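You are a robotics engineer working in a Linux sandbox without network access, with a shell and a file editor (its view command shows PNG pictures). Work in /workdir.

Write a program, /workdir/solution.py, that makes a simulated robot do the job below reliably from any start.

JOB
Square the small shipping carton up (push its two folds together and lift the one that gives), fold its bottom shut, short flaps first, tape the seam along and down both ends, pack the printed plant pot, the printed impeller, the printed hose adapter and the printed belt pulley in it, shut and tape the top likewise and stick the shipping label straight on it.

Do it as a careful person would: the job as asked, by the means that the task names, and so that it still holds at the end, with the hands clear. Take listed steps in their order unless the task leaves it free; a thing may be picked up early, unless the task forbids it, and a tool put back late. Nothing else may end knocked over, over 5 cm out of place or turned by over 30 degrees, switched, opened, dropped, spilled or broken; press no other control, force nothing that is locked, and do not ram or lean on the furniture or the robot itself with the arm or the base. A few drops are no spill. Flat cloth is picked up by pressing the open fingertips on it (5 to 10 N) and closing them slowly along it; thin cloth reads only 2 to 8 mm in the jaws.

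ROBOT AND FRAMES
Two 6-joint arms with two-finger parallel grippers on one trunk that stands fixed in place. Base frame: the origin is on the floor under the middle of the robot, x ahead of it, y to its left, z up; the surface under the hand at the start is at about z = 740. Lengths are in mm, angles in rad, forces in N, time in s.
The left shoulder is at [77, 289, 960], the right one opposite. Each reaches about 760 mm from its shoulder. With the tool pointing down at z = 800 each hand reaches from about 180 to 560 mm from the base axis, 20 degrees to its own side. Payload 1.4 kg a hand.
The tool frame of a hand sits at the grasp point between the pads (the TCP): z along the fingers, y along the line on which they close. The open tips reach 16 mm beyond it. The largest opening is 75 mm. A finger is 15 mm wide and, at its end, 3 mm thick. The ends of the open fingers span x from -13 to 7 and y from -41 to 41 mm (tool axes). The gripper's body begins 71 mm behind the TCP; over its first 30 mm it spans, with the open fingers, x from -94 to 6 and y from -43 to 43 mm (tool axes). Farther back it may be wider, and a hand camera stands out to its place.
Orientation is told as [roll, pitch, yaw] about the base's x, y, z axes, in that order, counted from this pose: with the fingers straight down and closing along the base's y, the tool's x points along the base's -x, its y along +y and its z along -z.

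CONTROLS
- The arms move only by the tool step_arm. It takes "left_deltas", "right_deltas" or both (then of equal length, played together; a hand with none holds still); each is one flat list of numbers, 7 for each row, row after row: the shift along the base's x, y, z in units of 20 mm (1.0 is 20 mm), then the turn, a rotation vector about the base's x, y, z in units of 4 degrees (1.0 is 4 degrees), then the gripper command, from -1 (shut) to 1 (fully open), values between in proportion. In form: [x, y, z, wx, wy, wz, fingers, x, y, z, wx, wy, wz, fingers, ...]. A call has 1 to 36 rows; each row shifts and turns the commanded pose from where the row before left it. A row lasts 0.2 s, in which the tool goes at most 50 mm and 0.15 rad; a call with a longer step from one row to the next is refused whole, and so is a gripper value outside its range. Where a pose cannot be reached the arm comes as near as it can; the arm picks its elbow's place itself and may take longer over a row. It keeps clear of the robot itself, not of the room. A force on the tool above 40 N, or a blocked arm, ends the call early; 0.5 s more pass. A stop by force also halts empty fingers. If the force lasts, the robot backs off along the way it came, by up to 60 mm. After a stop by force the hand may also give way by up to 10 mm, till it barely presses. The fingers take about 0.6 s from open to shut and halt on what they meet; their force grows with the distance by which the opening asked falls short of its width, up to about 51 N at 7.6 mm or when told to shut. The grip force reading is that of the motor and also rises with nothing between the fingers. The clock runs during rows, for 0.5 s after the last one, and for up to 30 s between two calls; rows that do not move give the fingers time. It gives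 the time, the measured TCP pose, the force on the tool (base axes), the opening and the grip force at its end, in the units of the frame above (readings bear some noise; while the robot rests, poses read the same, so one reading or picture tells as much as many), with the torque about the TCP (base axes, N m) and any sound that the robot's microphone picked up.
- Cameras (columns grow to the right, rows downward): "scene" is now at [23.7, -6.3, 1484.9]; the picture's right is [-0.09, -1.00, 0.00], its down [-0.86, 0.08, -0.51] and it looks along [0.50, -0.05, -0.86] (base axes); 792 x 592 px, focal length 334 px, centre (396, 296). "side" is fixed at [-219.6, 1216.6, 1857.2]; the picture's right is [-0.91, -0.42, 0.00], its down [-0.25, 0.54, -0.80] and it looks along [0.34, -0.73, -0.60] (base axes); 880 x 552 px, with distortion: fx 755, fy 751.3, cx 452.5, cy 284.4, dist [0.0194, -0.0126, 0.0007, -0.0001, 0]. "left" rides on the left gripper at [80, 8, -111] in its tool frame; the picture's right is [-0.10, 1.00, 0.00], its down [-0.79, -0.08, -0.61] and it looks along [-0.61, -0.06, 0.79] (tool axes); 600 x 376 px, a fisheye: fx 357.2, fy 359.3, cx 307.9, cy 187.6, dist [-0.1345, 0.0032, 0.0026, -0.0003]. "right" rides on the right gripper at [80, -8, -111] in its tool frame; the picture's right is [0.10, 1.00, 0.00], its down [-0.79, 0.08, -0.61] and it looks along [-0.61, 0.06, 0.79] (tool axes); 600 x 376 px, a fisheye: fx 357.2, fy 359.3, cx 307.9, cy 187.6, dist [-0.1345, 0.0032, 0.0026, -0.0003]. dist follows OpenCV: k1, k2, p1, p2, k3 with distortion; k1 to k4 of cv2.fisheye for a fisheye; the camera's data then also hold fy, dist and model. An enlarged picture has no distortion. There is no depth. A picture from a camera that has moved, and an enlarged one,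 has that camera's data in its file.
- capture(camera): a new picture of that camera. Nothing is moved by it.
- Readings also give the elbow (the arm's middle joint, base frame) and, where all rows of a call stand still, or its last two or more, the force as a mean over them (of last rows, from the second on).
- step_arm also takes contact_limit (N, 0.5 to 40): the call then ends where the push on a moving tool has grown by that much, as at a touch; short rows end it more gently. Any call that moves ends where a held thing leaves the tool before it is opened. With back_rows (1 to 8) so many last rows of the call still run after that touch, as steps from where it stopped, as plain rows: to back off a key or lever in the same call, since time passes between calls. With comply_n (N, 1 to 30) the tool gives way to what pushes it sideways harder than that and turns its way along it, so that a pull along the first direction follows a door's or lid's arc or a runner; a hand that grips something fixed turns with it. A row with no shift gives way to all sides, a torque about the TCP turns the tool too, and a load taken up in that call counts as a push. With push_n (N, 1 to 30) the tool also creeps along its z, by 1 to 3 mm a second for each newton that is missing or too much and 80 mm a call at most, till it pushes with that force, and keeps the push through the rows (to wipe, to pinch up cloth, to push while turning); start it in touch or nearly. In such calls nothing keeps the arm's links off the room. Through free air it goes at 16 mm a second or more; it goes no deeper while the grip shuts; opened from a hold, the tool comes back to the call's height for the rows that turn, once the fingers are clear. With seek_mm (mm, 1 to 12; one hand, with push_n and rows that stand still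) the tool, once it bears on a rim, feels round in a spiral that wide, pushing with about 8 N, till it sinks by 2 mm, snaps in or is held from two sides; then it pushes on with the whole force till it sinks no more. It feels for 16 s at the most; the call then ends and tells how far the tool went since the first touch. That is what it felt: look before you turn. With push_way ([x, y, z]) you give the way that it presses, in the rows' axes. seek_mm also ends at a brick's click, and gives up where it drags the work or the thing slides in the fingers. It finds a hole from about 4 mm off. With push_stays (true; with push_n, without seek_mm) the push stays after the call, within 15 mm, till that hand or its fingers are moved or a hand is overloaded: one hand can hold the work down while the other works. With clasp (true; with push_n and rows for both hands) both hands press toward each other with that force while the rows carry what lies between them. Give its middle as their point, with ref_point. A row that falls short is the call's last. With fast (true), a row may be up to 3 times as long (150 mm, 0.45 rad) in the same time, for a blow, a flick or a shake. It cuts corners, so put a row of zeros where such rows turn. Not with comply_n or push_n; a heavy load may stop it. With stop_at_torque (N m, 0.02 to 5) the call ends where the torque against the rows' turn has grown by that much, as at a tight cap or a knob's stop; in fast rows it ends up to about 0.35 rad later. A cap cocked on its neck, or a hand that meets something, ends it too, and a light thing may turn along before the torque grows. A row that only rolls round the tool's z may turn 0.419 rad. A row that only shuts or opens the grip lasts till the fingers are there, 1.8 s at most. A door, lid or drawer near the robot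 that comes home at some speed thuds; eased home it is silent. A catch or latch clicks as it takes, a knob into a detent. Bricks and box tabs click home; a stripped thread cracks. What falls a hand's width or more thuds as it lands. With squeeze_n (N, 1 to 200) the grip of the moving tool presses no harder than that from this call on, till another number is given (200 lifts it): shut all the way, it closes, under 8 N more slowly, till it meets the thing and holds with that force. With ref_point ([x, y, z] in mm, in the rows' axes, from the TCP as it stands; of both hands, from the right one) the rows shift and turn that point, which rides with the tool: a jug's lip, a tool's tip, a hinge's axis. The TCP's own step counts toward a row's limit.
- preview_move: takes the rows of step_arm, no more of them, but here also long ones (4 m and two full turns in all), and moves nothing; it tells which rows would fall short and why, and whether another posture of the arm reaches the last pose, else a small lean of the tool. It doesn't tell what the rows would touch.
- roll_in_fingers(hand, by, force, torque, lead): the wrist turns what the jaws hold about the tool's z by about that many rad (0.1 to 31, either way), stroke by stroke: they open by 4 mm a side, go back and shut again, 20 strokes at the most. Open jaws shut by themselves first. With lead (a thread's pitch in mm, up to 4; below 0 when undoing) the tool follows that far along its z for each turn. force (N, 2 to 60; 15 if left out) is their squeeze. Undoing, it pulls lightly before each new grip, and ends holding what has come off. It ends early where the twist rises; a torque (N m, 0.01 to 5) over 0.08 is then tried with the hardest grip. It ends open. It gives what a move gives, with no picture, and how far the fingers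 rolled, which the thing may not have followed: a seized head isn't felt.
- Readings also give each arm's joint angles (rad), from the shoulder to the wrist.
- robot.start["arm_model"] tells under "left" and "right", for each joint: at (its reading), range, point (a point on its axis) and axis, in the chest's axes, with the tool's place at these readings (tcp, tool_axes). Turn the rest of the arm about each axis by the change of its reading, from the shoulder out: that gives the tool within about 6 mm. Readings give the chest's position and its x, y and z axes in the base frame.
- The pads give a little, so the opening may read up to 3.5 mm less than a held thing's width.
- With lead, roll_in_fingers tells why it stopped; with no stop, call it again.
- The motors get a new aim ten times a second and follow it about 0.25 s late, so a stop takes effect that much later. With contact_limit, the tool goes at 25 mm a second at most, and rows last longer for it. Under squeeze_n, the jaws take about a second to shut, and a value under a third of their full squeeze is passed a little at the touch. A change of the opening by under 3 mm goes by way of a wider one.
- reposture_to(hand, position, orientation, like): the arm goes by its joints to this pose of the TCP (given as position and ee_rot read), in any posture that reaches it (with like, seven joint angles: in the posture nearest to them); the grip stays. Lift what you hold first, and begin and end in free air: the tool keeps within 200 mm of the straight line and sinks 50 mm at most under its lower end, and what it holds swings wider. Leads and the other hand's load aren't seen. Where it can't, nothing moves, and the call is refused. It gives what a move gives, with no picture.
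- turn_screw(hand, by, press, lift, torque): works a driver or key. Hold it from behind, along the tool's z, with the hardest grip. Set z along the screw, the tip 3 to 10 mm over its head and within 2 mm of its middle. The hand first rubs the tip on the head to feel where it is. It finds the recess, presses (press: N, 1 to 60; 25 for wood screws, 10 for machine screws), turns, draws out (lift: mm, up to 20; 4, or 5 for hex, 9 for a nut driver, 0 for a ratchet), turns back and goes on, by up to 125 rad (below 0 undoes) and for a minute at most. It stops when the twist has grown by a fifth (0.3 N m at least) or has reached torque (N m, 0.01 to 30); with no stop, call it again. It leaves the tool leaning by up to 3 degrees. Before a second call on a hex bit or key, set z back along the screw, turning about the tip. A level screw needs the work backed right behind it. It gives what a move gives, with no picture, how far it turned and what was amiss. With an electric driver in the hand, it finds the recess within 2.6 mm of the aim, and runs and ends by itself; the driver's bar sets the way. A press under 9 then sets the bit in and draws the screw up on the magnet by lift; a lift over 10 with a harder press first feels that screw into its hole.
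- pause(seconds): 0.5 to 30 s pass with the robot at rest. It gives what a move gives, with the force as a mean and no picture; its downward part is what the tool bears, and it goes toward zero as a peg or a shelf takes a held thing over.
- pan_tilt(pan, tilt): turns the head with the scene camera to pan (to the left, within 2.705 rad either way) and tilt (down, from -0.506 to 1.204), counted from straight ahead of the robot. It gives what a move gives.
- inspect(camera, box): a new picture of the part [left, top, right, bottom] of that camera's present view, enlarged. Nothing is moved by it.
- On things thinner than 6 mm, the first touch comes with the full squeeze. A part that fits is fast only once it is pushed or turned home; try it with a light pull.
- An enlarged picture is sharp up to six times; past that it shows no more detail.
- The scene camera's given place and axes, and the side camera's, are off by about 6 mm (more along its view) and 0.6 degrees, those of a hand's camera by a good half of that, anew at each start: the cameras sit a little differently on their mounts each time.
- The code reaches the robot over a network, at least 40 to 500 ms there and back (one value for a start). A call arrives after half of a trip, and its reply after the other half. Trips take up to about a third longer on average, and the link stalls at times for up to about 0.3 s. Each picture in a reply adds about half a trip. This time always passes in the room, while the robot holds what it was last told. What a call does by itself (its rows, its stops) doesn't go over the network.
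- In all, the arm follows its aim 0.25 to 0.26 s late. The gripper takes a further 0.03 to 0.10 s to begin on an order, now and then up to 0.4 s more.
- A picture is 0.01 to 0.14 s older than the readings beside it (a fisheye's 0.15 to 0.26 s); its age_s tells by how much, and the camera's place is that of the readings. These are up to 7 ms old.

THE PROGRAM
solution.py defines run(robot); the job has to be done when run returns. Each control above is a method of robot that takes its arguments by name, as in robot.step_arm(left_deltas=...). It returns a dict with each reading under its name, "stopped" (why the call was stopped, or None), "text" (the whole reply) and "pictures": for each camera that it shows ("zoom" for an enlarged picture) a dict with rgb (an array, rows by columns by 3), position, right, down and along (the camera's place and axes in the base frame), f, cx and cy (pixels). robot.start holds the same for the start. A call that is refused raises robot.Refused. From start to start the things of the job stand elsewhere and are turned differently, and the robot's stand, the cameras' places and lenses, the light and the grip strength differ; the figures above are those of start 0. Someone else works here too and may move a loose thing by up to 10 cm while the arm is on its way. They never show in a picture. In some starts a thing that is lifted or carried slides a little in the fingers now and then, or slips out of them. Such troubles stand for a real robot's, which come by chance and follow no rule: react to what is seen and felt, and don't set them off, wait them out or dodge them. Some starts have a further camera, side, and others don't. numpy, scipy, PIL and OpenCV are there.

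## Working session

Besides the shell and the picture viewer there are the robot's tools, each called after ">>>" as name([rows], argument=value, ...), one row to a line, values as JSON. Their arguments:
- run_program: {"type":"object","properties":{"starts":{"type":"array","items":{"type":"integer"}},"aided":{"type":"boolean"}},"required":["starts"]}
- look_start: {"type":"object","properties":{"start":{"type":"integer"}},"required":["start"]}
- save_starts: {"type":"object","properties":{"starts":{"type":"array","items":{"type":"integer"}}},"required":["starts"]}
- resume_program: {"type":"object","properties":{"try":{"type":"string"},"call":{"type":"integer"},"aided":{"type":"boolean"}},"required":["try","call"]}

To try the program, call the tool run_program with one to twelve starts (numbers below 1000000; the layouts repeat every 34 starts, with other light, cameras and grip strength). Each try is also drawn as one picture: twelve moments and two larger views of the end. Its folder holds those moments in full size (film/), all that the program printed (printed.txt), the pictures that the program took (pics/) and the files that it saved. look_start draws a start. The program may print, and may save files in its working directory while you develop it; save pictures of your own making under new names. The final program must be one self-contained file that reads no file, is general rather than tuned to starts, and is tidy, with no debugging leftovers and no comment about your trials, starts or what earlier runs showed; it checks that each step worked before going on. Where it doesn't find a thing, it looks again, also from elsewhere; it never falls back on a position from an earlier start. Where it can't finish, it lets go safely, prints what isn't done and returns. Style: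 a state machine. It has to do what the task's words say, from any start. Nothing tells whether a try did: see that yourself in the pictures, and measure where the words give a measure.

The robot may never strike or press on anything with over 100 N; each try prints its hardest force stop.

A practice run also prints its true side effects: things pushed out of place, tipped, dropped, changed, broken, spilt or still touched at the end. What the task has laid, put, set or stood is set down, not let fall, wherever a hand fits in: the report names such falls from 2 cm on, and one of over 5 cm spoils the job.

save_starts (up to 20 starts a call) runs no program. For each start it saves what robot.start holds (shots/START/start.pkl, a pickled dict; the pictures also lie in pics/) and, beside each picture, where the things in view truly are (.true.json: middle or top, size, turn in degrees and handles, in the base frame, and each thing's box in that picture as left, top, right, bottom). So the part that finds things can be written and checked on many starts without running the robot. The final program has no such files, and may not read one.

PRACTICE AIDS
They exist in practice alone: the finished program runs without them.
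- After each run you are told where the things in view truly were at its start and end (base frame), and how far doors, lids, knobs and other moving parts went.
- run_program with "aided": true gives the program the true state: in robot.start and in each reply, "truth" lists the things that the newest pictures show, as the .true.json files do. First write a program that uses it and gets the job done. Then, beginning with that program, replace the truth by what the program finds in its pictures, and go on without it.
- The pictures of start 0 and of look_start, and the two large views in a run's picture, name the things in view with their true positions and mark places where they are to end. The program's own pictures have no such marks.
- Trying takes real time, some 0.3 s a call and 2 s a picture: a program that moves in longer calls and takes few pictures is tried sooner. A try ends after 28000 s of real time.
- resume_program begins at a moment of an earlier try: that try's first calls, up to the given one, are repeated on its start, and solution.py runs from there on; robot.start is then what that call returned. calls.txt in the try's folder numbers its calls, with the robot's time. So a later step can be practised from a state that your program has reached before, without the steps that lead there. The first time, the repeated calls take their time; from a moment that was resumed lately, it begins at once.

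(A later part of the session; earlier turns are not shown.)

View /workdir/view/a.png

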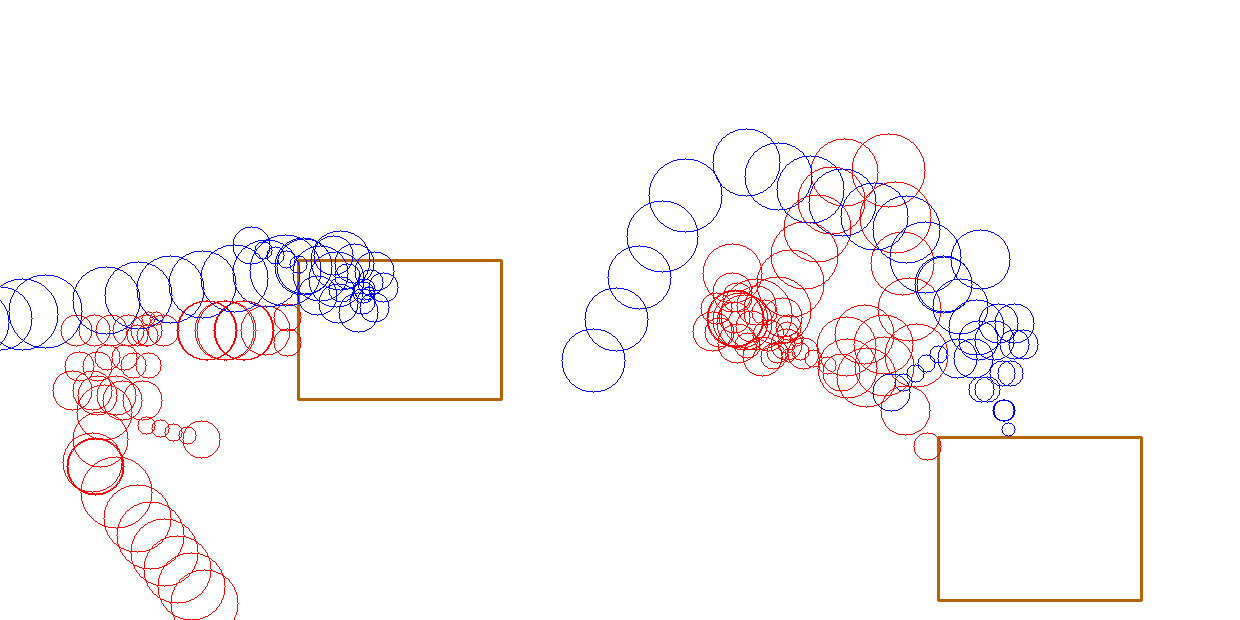

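```bash
cd /workdir; wc -l src/*.py; cat src/30_arms.py
```

```text
   155 src/00_geometry.py
   137 src/10_things.py
   392 src/20_vision.py
   317 src/30_arms.py
   191 src/40_poses.py
   193 src/50_plan.py
   861 src/60_job.py
  2246 total
# ---------------------------------------------------------------- the arms

LOWEST = vec(-2.583, -1.536, .035, -1.536, .035, -2.059)
HIGHEST = vec(3.019, 2.059, 3.054, 1.536, 3.107, 2.059)
STIFFNESS = vec(80, 80, 80, 10, 10, 10)                     # N m per rad
MOST_LEAD = 98.0                                            # an arm whose command leads by much more counts as blocked
UPPER_ARM, FOREARM, FOREARM_BEND = 264.0, math.hypot(245, 60), math.atan2(60, 245)
DOWN = np.diag([-1.0, 1.0, -1.0])
REST = np.radians([0, -30, 100, 35, 90, 0])
TIP = 16.0
SHUT, WIDE = 0.0, 75.0


class Aim(namedtuple("Aim", "position axes loads opening", defaults=((), None))):
    """Where the tool is to be, the (force, point) pairs that it is to exert there, and how far its fingers open."""

    @property
    def tip(self):
        return self.position + TIP * self.axes[:, 2]

    def shifted(self, shift):
        return Aim(self.position + shift, self.axes, tuple((force, at + shift) for force, at in self.loads), self.opening)

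    def back(self, distance):
        return self.free().shifted(-distance * self.axes[:, 2])

    def free(self):
        return self._replace(loads=())

    def pushing(self, force, at=None):
        return self._replace(loads=self.loads + ((force, self.tip if at is None else at),))

    def opened(self, opening):
        return self._replace(opening=opening)


def fingertip(point, tool, opening=None):
    return Aim(point - TIP * tool[:, 2], tool, (), opening)


# What a hand carries, in the tool's frame: spheres round it, its weight and where that acts.
Burden = namedtuple("Burden", "spheres weight centre")


def joints(hand, aim):
    """The joint angles for an aim, and how far it lies inside the arm's reach, roughly in mm."""
    side, x, z = SIDE[hand], aim.axes[:, 0], aim.axes[:, 2]
    wrist = aim.position - 166.3 * z - 44 * x - (60, 300 * side, 960)
    swing = math.atan2(wrist[1], wrist[0])
    out = vec(math.cos(swing), math.sin(swing), 0)
    yaw = math.asin(max(-1.0, min(1.0, z[1] * out[0] - z[0] * out[1])))
    pitch = (math.atan2(-z[2], z @ out) + math.pi / 2) % (2 * math.pi) - math.pi / 2
    ahead, up = wrist @ out - 20 - 74 * math.cos(pitch), wrist[2] + 74 * math.sin(pitch)
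    span = math.hypot(ahead, up)
    bend = math.acos(max(-1.0, min(1.0, (span ** 2 - UPPER_ARM ** 2 - FOREARM ** 2) / (2 * UPPER_ARM * FOREARM))))
    shoulder = math.atan2(ahead, up) - math.atan2(FOREARM * math.sin(bend), UPPER_ARM + FOREARM * math.cos(bend))
    elbow = bend + FOREARM_BEND
    under = -math.sin(pitch) * out - math.cos(pitch) * Z
    roll = math.atan2(x @ cross(z, under), x @ under)
    q = vec(-side * swing, shoulder, elbow, pitch - shoulder - elbow + math.pi / 2, math.pi / 2 + side * yaw, -side * roll)
    return q, min(200 * min((q - LOWEST).min(), (HIGHEST - q).min()), UPPER_ARM + FOREARM - span)


def links(hand, q):
    """The tool's pose at joint angles, with a point on each joint's axis, those axes, and the forearm's start."""
    side = SIDE[hand]
    out = vec(math.cos(q[0]), -side * math.sin(q[0]), 0)
    left = vec(-out[1], out[0], 0)
    fore, pitch = q[1] + q[2] - math.pi / 2, q[1] + q[2] + q[3] - math.pi / 2
    base = vec(60, 300 * side, 960)
    shoulder = base + 20 * out
    elbow = shoulder + UPPER_ARM * (math.sin(q[1]) * out + math.cos(q[1]) * Z)
    forward, over = math.cos(fore) * out - math.sin(fore) * Z, math.sin(fore) * out + math.cos(fore) * Z
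    knuckle = elbow + 245 * forward + 60 * over
    straight, up = math.cos(pitch) * out - math.sin(pitch) * Z, math.sin(pitch) * out + math.cos(pitch) * Z
    wrist = knuckle + 74 * straight
    yaw, roll = side * (q[4] - math.pi / 2), -side * q[5]
    z = math.cos(yaw) * straight + math.sin(yaw) * left
    y = math.cos(yaw) * left - math.sin(yaw) * straight
    x, y = math.sin(roll) * y - math.cos(roll) * up, math.cos(roll) * y + math.sin(roll) * up
    tool = Aim(wrist + 166.3 * z + 44 * x, np.column_stack([x, y, z]))
    points, turns = vec(base, shoulder, elbow, knuckle, wrist, wrist), vec(-side * Z, left, left, left, side * up, -side * z)
    return tool, points, turns, elbow + 50 * forward + 60 * over


def hand_spheres(opening):
    fingers = [(x, side * (opening / 2 + y), z, r) for side in (1, -1) for x, y, z, r in
               ((-3, 0, 8, 8), (-12, 2, -12, 13), (-8, 8, -45, 15), (-40, 11, -42, 15), (-72, 12, -58, 17))]
    return np.vstack([beads((-44, 0, -166), (-44, 0, -105), 32, 3), beads((10, 0, -110), (62, 0, -112), 10, 4), [(80, 0, -113, 22)],
                      [(x, y, -86, 23) for x in (-75, -44, -12) for y in (-24, 24)], fingers])


def arm_spheres(hand, q, opening=SHUT, burden=None):
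    """Spheres round an arm, from the shoulder out, its hand and what that carries."""
    tool, (_, shoulder, elbow, knuckle, wrist, _), turns, forearm = links(hand, q)
    share = np.arange(6)[:, None] / 5
    centres = np.vstack([shoulder + share[1:] * (elbow - shoulder), forearm + share * (knuckle - forearm),
                         (knuckle + wrist) / 2, wrist, wrist + 50 * SIDE[hand] * turns[4]])
    held = HAND_SPHERES[round(opening / 5)]
    held = held.copy() if burden is None else np.vstack([held, burden.spheres])
    held[:, :3] = tool.position + held[:, :3] @ tool.axes.T
    return np.vstack([np.column_stack([centres, ARM_RADII]), held])


ARM_RADII = vec([36, 36, 36, 40, 42] + [38] * 6 + [40, 33, 34])
HAND_SPHERES = [hand_spheres(opening) for opening in range(0, 80, 5)]


def within_reach(hand, aim):
    """The aim, leaning about its fingertips as far as the wrist's range asks for."""
    for _ in range(5):
        q = joints(hand, aim)[0]
        excess = q[3] - np.clip(q[3], LOWEST[3] + .025, HIGHEST[3] - .025)
        if abs(excess) < .003:
            break
        axes = rot(links(hand, q)[2][3], -.5 * math.degrees(excess)) @ aim.axes
        aim = aim._replace(position=aim.tip - TIP * axes[:, 2], axes=axes)
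    return aim


def command_for(hand, aim, burden=None):
    """The pose to command so that the soft joints, giving way to the loads, bring the tool to the aim."""
    loads = aim.loads + (((burden.weight * Z, aim.position + aim.axes @ burden.centre),) if burden else ())
    if not loads:
        return aim
    q = joints(hand, aim)[0]
    nominal, points, turns, _ = links(hand, q)
    give = sum((np.cross(at - points, force) * turns).sum(1) for force, at in loads) / 1000 / STIFFNESS
    lead = norm(links(hand, q + give)[0].position - nominal.position)
    bent = links(hand, q + give * MOST_LEAD / max(lead, MOST_LEAD))[0]
    return Aim(aim.position + bent.position - nominal.position, bent.axes)


def find_route(start, goal, room, wanted=28):
    """Joint angles that lead from start to goal, by two growing trees; room(q) is the clearance there."""
    ends = [(q, room(q) - 3) for q in (start, goal)]

    def is_free(a, b):
        count = math.ceil(np.abs(b - a).max() / .045) + 1
        for share in sorted(np.linspace(0, 1, count), key=lambda s: abs(s - .5)):
            q = a + share * (b - a)
            if room(q) < min(wanted, *(spare + 60 * np.abs(q - end).max() for end, spare in ends)):
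                return False
        return True

    if is_free(start, goal):
        return [goal]
    random = np.random.default_rng(1)
    trees = [[[start]], [[goal]]]
    for attempt in range(1500):
        grown, other = trees[attempt % 2], trees[1 - attempt % 2]
        target = start + random.random() * (goal - start) + random.normal(size=6) * .6 * min(1.5, .4 + attempt / 100) - vec(0, .3, 0, 0, 0, 0)
        target = np.clip(target, LOWEST + vec(1.2, .4, .5, .1, .3, .05), HIGHEST - vec(1.6, .3, .4, .1, .3, .05))
        branch = min(grown, key=lambda path: norm(path[-1] - target))
        target = branch[-1] + (target - branch[-1]) * min(1, .7 / norm(target - branch[-1]))
        if not is_free(branch[-1], target):
            continue
        grown.append(branch + [target])
        meeting = min(other, key=lambda path: norm(path[-1] - target))
        if is_free(target, meeting[-1]):
            path = (grown[-1] + meeting[::-1])[::1 if attempt % 2 == 0 else -1]
            short = [start]
            while len(path) > 1:
                path = path[next(i for i in range(len(path) - 1, 0, -1) if i == 1 or is_free(path[0], path[i])):]
                short.append(path[0])
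            return short[1:]
    return None


class Arms:
    """Moves the two arms and keeps track of what they were last told."""

    def __init__(self, robot):
        self.robot = robot
        self.reading = robot.start
        self.burden = dict.fromkeys(HANDS)
        self.opening = {hand: self.width(hand) for hand in HANDS}
        self.aim = {hand: self.pose(hand) for hand in HANDS}
        self.command = dict(self.aim)
        self.sounds = []

    def pose(self, hand):
        return Aim(vec(self.reading[hand + "_position"]), Rotation.from_euler("xyz", self.reading[hand + "_ee_rot"]).as_matrix() @ DOWN)

    def width(self, hand):
        return float(self.reading[hand + "_gripper_width"])

    def spheres(self, hand):
        return arm_spheres(hand, joints(hand, self.pose(hand))[0], max(0, min(WIDE, self.width(hand))), self.burden[hand])

    def note(self, reply):
        self.reading = reply
        self.sounds += [line for line in reply["text"].splitlines() if line.startswith("heard")]

    def heard(self, sound):
        return any(sound in line for line in self.sounds)

    def pause(self, seconds):
        self.note(self.robot.pause(seconds=seconds))

    def move(self, speed=25, turn=7, squeeze=None, **ways):
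        """Plays aims (one or a list for each hand) together, at so many mm and degrees a row at the most."""
        ways = {hand: way if isinstance(way, list) else [way] for hand, way in ways.items()}
        rows = {hand: [] for hand in ways}
        for aims in zip(*ways.values()):
            deltas = {}
            for hand, aim in zip(ways, aims):
                before, after = self.command[hand], within_reach(hand, command_for(hand, aim, self.burden[hand]))
                deltas[hand] = (after.position - before.position, turn_between(before.axes, after.axes))
                self.aim[hand], self.command[hand] = aim, after
                self.opening[hand] = self.opening[hand] if aim.opening is None else aim.opening
            count = max(1, *(math.ceil(max(norm(shift) / speed, norm(angle) / turn)) for shift, angle in deltas.values()))
            for hand, (shift, angle) in deltas.items():
                rows[hand] += [[*shift / count / 20, *angle / count / 4, self.opening[hand] / WIDE * 2 - 1]] * count
        options = {"squeeze_n": squeeze} if squeeze else {}
        for first in range(0, len(next(iter(rows.values()))), 36):
            try:
                self.note(self.robot.step_arm(**{hand + "_deltas": [float(v) for row in rows[hand][first:first + 36] for v in row]
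                                                 for hand in ways}, **options))
                fault = self.reading["stopped"] or ("out of reach" in self.reading["text"] and "a pose was out of reach")
            except self.robot.Refused as refusal:
                fault = str(refusal)
            if fault:
                for hand in ways:
                    self.aim[hand] = self.command[hand] = self.pose(hand)
                raise Trouble(f"the move ended early: {fault}")

    def fingers(self, hand, opening, squeeze=200):
        """Opens or shuts the fingers and gives their width."""
        self.move(squeeze=squeeze, **{hand: self.aim[hand].opened(opening)})
        return self.width(hand)

    def beyond(self, hand, aim, point=None):
        """How far a point that rides with the tool, by default its tip, is from where the aim puts it."""
        point, pose = aim.tip if point is None else point, self.pose(hand)
        return pose.position + pose.axes @ aim.axes.T @ (point - aim.position) - point

    def touch(self, most=30, **feelers):
        """Feels along a way from an aim, for each hand (aim, way[, point]), till the tool bears on something.

        The command leads by 10 mm, and a tool that does not follow it is in touch. Gives how far along the way that is.
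        """
        depths = dict.fromkeys(feelers, 0.0)
        for _ in range(16):
            self.move(6, **{hand: aim.free().shifted((depths[hand] + 10) * way) for hand, (aim, way, *_) in feelers.items()})
            found = {hand: self.beyond(hand, aim, *point) @ way for hand, (aim, way, *point) in feelers.items()}
            if all(abs(found[hand] - depths[hand]) < 2.5 for hand in feelers):
                return found
            if max(found.values()) > most:
                break
            depths = found
        raise Trouble("nothing was felt where it should be")

    def settle(self, hand):
        """Takes out what the tool, in free air, has come to rest off its aim."""
        aim = self.aim[hand]
        error = aim.position - self.pose(hand).position
        if norm(error) > 2:
            self.move(**{hand: aim.shifted(.8 * error)})

    def resync(self, hand):
        """Tells the arm its aim afresh and in full, since a stop leaves it open what it was last told."""
        aim = self.aim[hand]
        with suppress(self.robot.Refused):
            self.note(self.robot.reposture_to(hand=hand, position=aim.position.tolist(), like=list(self.reading[hand + "_joint angles"]),
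                                              orientation=Rotation.from_matrix(aim.axes @ DOWN).as_euler("xyz").tolist()))
            self.command[hand] = aim

    def travel(self, obstacles, speed=36, **goals):
        """Brings hands to their aims through free air, round the obstacles and each other."""
        here = {hand: joints(hand, self.pose(hand))[0] for hand in HANDS}
        ways = {}
        for hand, goal in goals.items():
            q, spare = joints(hand, within_reach(hand, goal))
            if spare < 0:
                raise Trouble(f"the {hand} hand cannot reach {goal.position.round()}")
            other = OTHER[hand]
            beside = arm_spheres(other, here[other], self.opening[other], self.burden[other])

            def room(angles):
                spheres = arm_spheres(hand, angles, WIDE if goal.opening else self.opening[hand], self.burden[hand])
                wrist = spheres[12]
                return min(clearance(spheres, obstacles + TRUNK), separation(spheres, beside) - 20,
                           math.hypot(wrist[0] - 60, wrist[1] - 300 * SIDE[hand]) - 70 if wrist[0] > 0 else -1)

            route = find_route(np.clip(here[hand], LOWEST, HIGHEST), q, room)
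            if route is None:
                raise Trouble(f"no way found for the {hand} arm")
            ways[hand], here[hand] = self.spread(hand, [here[hand]] + route, speed), q
        if len(ways) == 2:
            count = max(map(len, ways.values()))
            both = {hand: way + way[-1:] * (count - len(way)) for hand, way in ways.items()}
            shapes = [[arm_spheres(hand, q, WIDE, self.burden[hand]) for q in both[hand]] for hand in HANDS]
            turns = [both] if min(map(separation, *shapes)) > 50 else [{hand: way} for hand, way in ways.items()]
        else:
            turns = [ways]
        for together in turns:
            self.move(48, 8.4, **{hand: [links(hand, q)[0].opened(goals[hand].opening) for q in way[:-1]] + [goals[hand]]
                                  for hand, way in together.items()})

    @staticmethod
    def spread(hand, route, speed):
        """One set of joint angles a row along a route, slower at its corners and ends."""
        rows = []
        for a, b in zip(route, route[1:]):
            poses = [links(hand, q)[0] for q in np.linspace(a, b, 9)]
            count = 8 * max(max(norm(p.position - o.position) / speed, norm(turn_between(o.axes, p.axes)) / (speed / 4.7))
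                            for o, p in zip(poses, poses[1:]))
            pace = np.r_[.5, np.ones(max(0, math.ceil(count - 1))), .5]
            rows += [a + share * (b - a) for share in np.cumsum(pace) / pace.sum()]
        return rows


def rest_aim(hand):
    return links(hand, REST)[0]
```

```bash
cd /workdir; cat src/40_poses.py
```

```text
# ---------------------------------------------------------------- the poses of each manoeuvre

SQUARE_ON, ASLANT = 90.0, 135.0           # the seam's heading for two-handed work, and for taping
SPREAD = 12                               # how far the short top flaps stand out for packing


def outward(hand, point):
    """The level direction from a shoulder to a point."""
    return unit(level(point - (60, 300 * SIDE[hand], 0)))


def from_above(hand, point, least_tilt):
    """The shut fingertips at a point, with the tool leaning away from its shoulder, the more the farther off that is."""
    way, tilt = outward(hand, point), (norm(level(point - (60, 300 * SIDE[hand], 0))) - 330) / 6
    return fingertip(point, axes(leaning(way, float(np.clip(tilt, least_tilt, 46))), -way), SHUT)


def drag_aim(hand, flat, height):
    return from_above(hand, flat.at(70 if hand == "left" else -190, 0, height), 5)


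def pin_aim(flat, across, height):
    """The left fingertips, which slip in between the near flaps and hold the lower one down."""
    way = heading(flat.yaw - 107)
    return fingertip(flat.at(-20, across, height), axes(leaning(way, 33), cross(Z, way)), SHUT)


def hold_aim(flat, height):
    """The right fingertips on the far flaps, opposite the left ones."""
    return from_above("right", flat.at(-15, 88, height), 30)


def fold_aim(flat, angle, radius=150, height=3):
    """The right fingertips on the fold that gives, with the end wall raised to an angle."""
    lean = .3 + .25 * float(np.clip((angle - 60) / 40, 0, 1))
    tool = axes(.1 * flat.across + lean * flat.along - (1.02 - .4 * lean) * Z, -flat.across)
    return fingertip(flat.at(-112 - radius * cos(angle), -30, height + radius * sin(angle)), tool, SHUT)


# A quarter turn about the seam's direction, near side up. From the middle of the walls, as the carton is before: how far it
# reaches down and away from the robot, and where the fingertips go (away, up). They are open, and so turn it with them.
Quarter = namedtuple("Quarter", "below beyond axle")
STAND_UP = Quarter(FLANK, TUBE, (0, 22))
LAY_DOWN = Quarter(TUBE, FLANK, (-12, -6))
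SET_UPRIGHT = Quarter(FLANK, WALL / 2 + 3, (-6, 12))

# The ways in which the carton with the taped bottom can be: the box that it fills, and the turn that it needs next.
Posture = namedtuple("Posture", "low high quarter")
POSTURES = {"upside down": Posture((-END, -FLANK, 0), (END, FLANK, UPSIDE_DOWN), LAY_DOWN),
            "lying": Posture((-END, -WALL / 2 - 4, 0), (END, TUBE, 2 * FLANK), SET_UPRIGHT),
            "backwards": Posture((-END, -TUBE, 0), (END, WALL / 2 + 4, 2 * FLANK), STAND_UP),
            "open": Posture((-END, -FLANK, 0), (END, FLANK, UPRIGHT + FLAP), None)}


def by_end_wall(hand, carton):
    """The spot at which a carton that stood square on would have its end wall, on a hand's side, in the same place."""
    return carton.turned(SQUARE_ON - carton.yaw, carton.at(SIDE[hand] * END))


def clasp_aim(hand, carton, quarter, share, lift=0, gap=0, force=0):
    """The fingertips on an end wall, part of the way through a quarter turn."""
    inward, turn = -SIDE[hand] * carton.along, rot(carton.along, 90 * share)
    tool = axes(cos(51) * leaning(carton.across, 56 - 80 * share) + sin(51) * inward, inward)
    height = quarter.beyond * sin(90 * share) + quarter.below * cos(90 * share) + lift
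    point = carton.at(SIDE[hand] * (END + gap), 0, height) + turn @ (quarter.axle[0] * carton.across + quarter.axle[1] * Z)
    return fingertip(point, tool, 62).pushing(force * inward)


def slide_aim(hand, carton, height):
    """The shut fingertips on the squared carton's upper side, to slide it about."""
    return from_above(hand, carton.at(SIDE[hand] * 88, 0, height), 32)


def short_flap_aim(hand, carton, top, angle, gap=0, force=0, radius=50):
    out = SIDE[hand] * carton.along
    up_the_flap, off_the_flap = cos(angle) * Z - sin(angle) * out, cos(angle) * out + sin(angle) * Z
    point = carton.at(SIDE[hand] * 108.5, 0, top - 8) + radius * up_the_flap + (6 + gap) * off_the_flap
    tilt = float(np.interp(angle, (0, 75, 115, 165), (50, 25, 25, 8)))
    return fingertip(point, axes(leaning(-out, tilt), out), SHUT).pushing(-force * off_the_flap)


def spread_aim(hand, carton, angle, gap=0, force=0, radius=55):
    """The shut fingertips inside a short top flap, which is folded out by an angle."""
    out = SIDE[hand] * carton.along
    up_the_flap, onto_the_flap = cos(angle) * Z + sin(angle) * out, cos(angle) * out - sin(angle) * Z
    point = carton.at(SIDE[hand] * 108.5, 0, UPRIGHT - 8) + radius * up_the_flap - (6 + gap) * onto_the_flap
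    return fingertip(point, axes(leaning(carton.across, 12), -carton.across), SHUT).pushing(force * onto_the_flap)


def pinch_aim(carton, top, angle=0, lift=0, down=0, opening=None):
    """The left fingers round the end of the far long flap, which is folded in by an angle."""
    t, n = carton.along, carton.across
    up_the_flap = cos(angle) * Z - sin(angle) * n
    tool = axes(-sin(62) * t - cos(62) * up_the_flap, cos(62) * t - sin(62) * up_the_flap)
    aim = Aim(carton.at(80, 74.5, top - 4 + lift) + 50 * up_the_flap, tool, (), opening)
    return aim.pushing(-down * Z, carton.at(30))


def near_flap_aim(carton, top, angle, gap=0, force=0):
    n = carton.across
    up_the_flap, off_the_flap = cos(angle) * Z + sin(angle) * n, sin(angle) * Z - cos(angle) * n
    point = carton.at(-35, -74.5, top - 4) + np.interp(angle, (0, 20, 40, 90), (56, 58, 64, 58)) * up_the_flap + (4 + gap) * off_the_flap
    return fingertip(point, axes(leaning(n, 55 - angle / 3) + .25 * carton.along, -n), SHUT).pushing(-force * off_the_flap)


def straddle_aim(carton, top, angle=90, gap=0, force=0):
    """The left fingertips, one over each long flap; the far flap is folded in by an angle."""
    n = carton.across
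    up_the_flap, off_the_flap = cos(angle) * Z - sin(angle) * n, sin(angle) * Z + cos(angle) * n
    point = carton.at(70, 74.5, top - 4) + 46 * up_the_flap + (5 + gap) * off_the_flap
    return fingertip(point - 31 * n, axes(leaning(-carton.along, 27), -Z), 60).pushing(-force * off_the_flap, point)


def steady_aim(carton, top, force=0):
    """The left fingertips on the top beside the tape, clear of the tape gun at the left end."""
    way = heading(carton.yaw - 202)
    return fingertip(carton.at(32, 40, top), axes(leaning(way, 39), -way), SHUT).pushing(-force * Z)


# A grip on the tape gun's handle: the tool's pose in the gun's frame. The gun is fetched by a plain one and
# works by the reversed one, with the hand's camera towards the roll.
PLAIN_GRIPS = {tilt: Aim(vec(-80, -17, -4), axes(leaning(X, tilt), -X)) for tilt in (0, 12, 24, 36)}
REVERSED_GRIP = Aim(vec(-42, -17, -4), axes(leaning(X, 10), X))


def gun_grip_aim(gun, grip, lift=0, opening=None):
    return Aim(gun.put(grip.position + (GUN_HALF + lift) * Z), gun.axes @ grip.axes, (), opening)


def gun_burden(grip):
    spheres = np.column_stack([(GUN_SPHERES[:, :3] - grip.position) @ grip.axes, GUN_SPHERES[:, 3]])
    return Burden(spheres, 5.0, (vec(25, -5, -3) - grip.position) @ grip.axes)


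def roller_aim(carton, grip, along, height, pitch, force=np.zeros(3), across=0):
    """The hand's pose that puts the roller's axis square across the seam; at pitch 0 the gun points straight down."""
    t = carton.along
    x, y = leaning(-t, pitch), -leaning(t, 90 - pitch)
    gun = np.column_stack([x, y, cross(x, y)])
    point = carton.at(along, across, height)
    return Aim(point + gun @ (grip.position - ROLLER), gun @ grip.axes).pushing(force, point)


def part_aim(part, spot, way, tilt, height=0, opening=None):
    """The fingers round a part, the tool leaning along a way with its camera trailing."""
    return Aim(spot.at(0, 0, height + part.grip + TIP * cos(tilt)), axes(leaning(way, tilt), -way), (), opening)


def part_burden(part, tilt):
    radius, height = part_size(part)
    down = vec(sin(tilt), 0, cos(tilt))
    return Burden(np.r_[down * (part.grip + TIP * cos(tilt) - height / 2), radius + 3][None], 0, np.zeros(3))


TILTS = (8, 20, 35, 47)                   # at more than the last, the hand's camera would meet the table

# Where each part goes in the carton, how far the tool leans so that the hand fits in, where the hand enters, and at
# what height it moves aside. The places are a little too far out: the hand then nudges the carton, and so is at its wall.
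Slot = namedtuple("Slot", "along across tilt entry height")
SLOTS = {IMPELLER: Slot(-84, 24, 40, -60, 26), PULLEY: Slot(84, -24, 40, 61, 26),
         ADAPTER: Slot(33, 25, 14, 25, 42), POT: Slot(-26, -25, 11, -19, 52)}
FLOOR = 7.0


def slot_aim(part, carton, along, across, height):
    """The hand with a part, so high over the carton's floor. High up it leans more, which lengthens its reach."""
    tilt = max(SLOTS[part].tilt, np.interp(height, (75, 120, 200), (11, 24, 38)))
    return part_aim(part, Spot(*carton.at(along, across)[:2], 0), -SIDE[part.hand] * carton.along, tilt, FLOOR + height)


def label_goal(carton):
    return Spot(*carton.at(0, -18)[:2], carton.yaw)


def label_aim(label, height, skew, tilt, depth=13, opening=None):
    """The left fingers above and below the label's free end, at an angle to its length; the label dips by the tilt."""
    way = heading(label.yaw + 180 + skew)
    tool = rot(label.across, tilt) @ axes(way, cross(Z, way))
    return fingertip(label.at(LABEL_LENGTH / 2, 0, height) + depth * way, tool, opening)


def label_burden(skew):
    return Burden(np.r_[rot(Y, -skew) @ vec(0, 0, 45), 50][None], 0, np.zeros(3))


def smoothing_aim(label, along, height, force=0):
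    """The right fingertips on the label's middle line."""
    way = heading(label.yaw - 50)
    return fingertip(label.at(along, 0, height), axes(leaning(way, 35), -way), SHUT).pushing(-force * Z)
```

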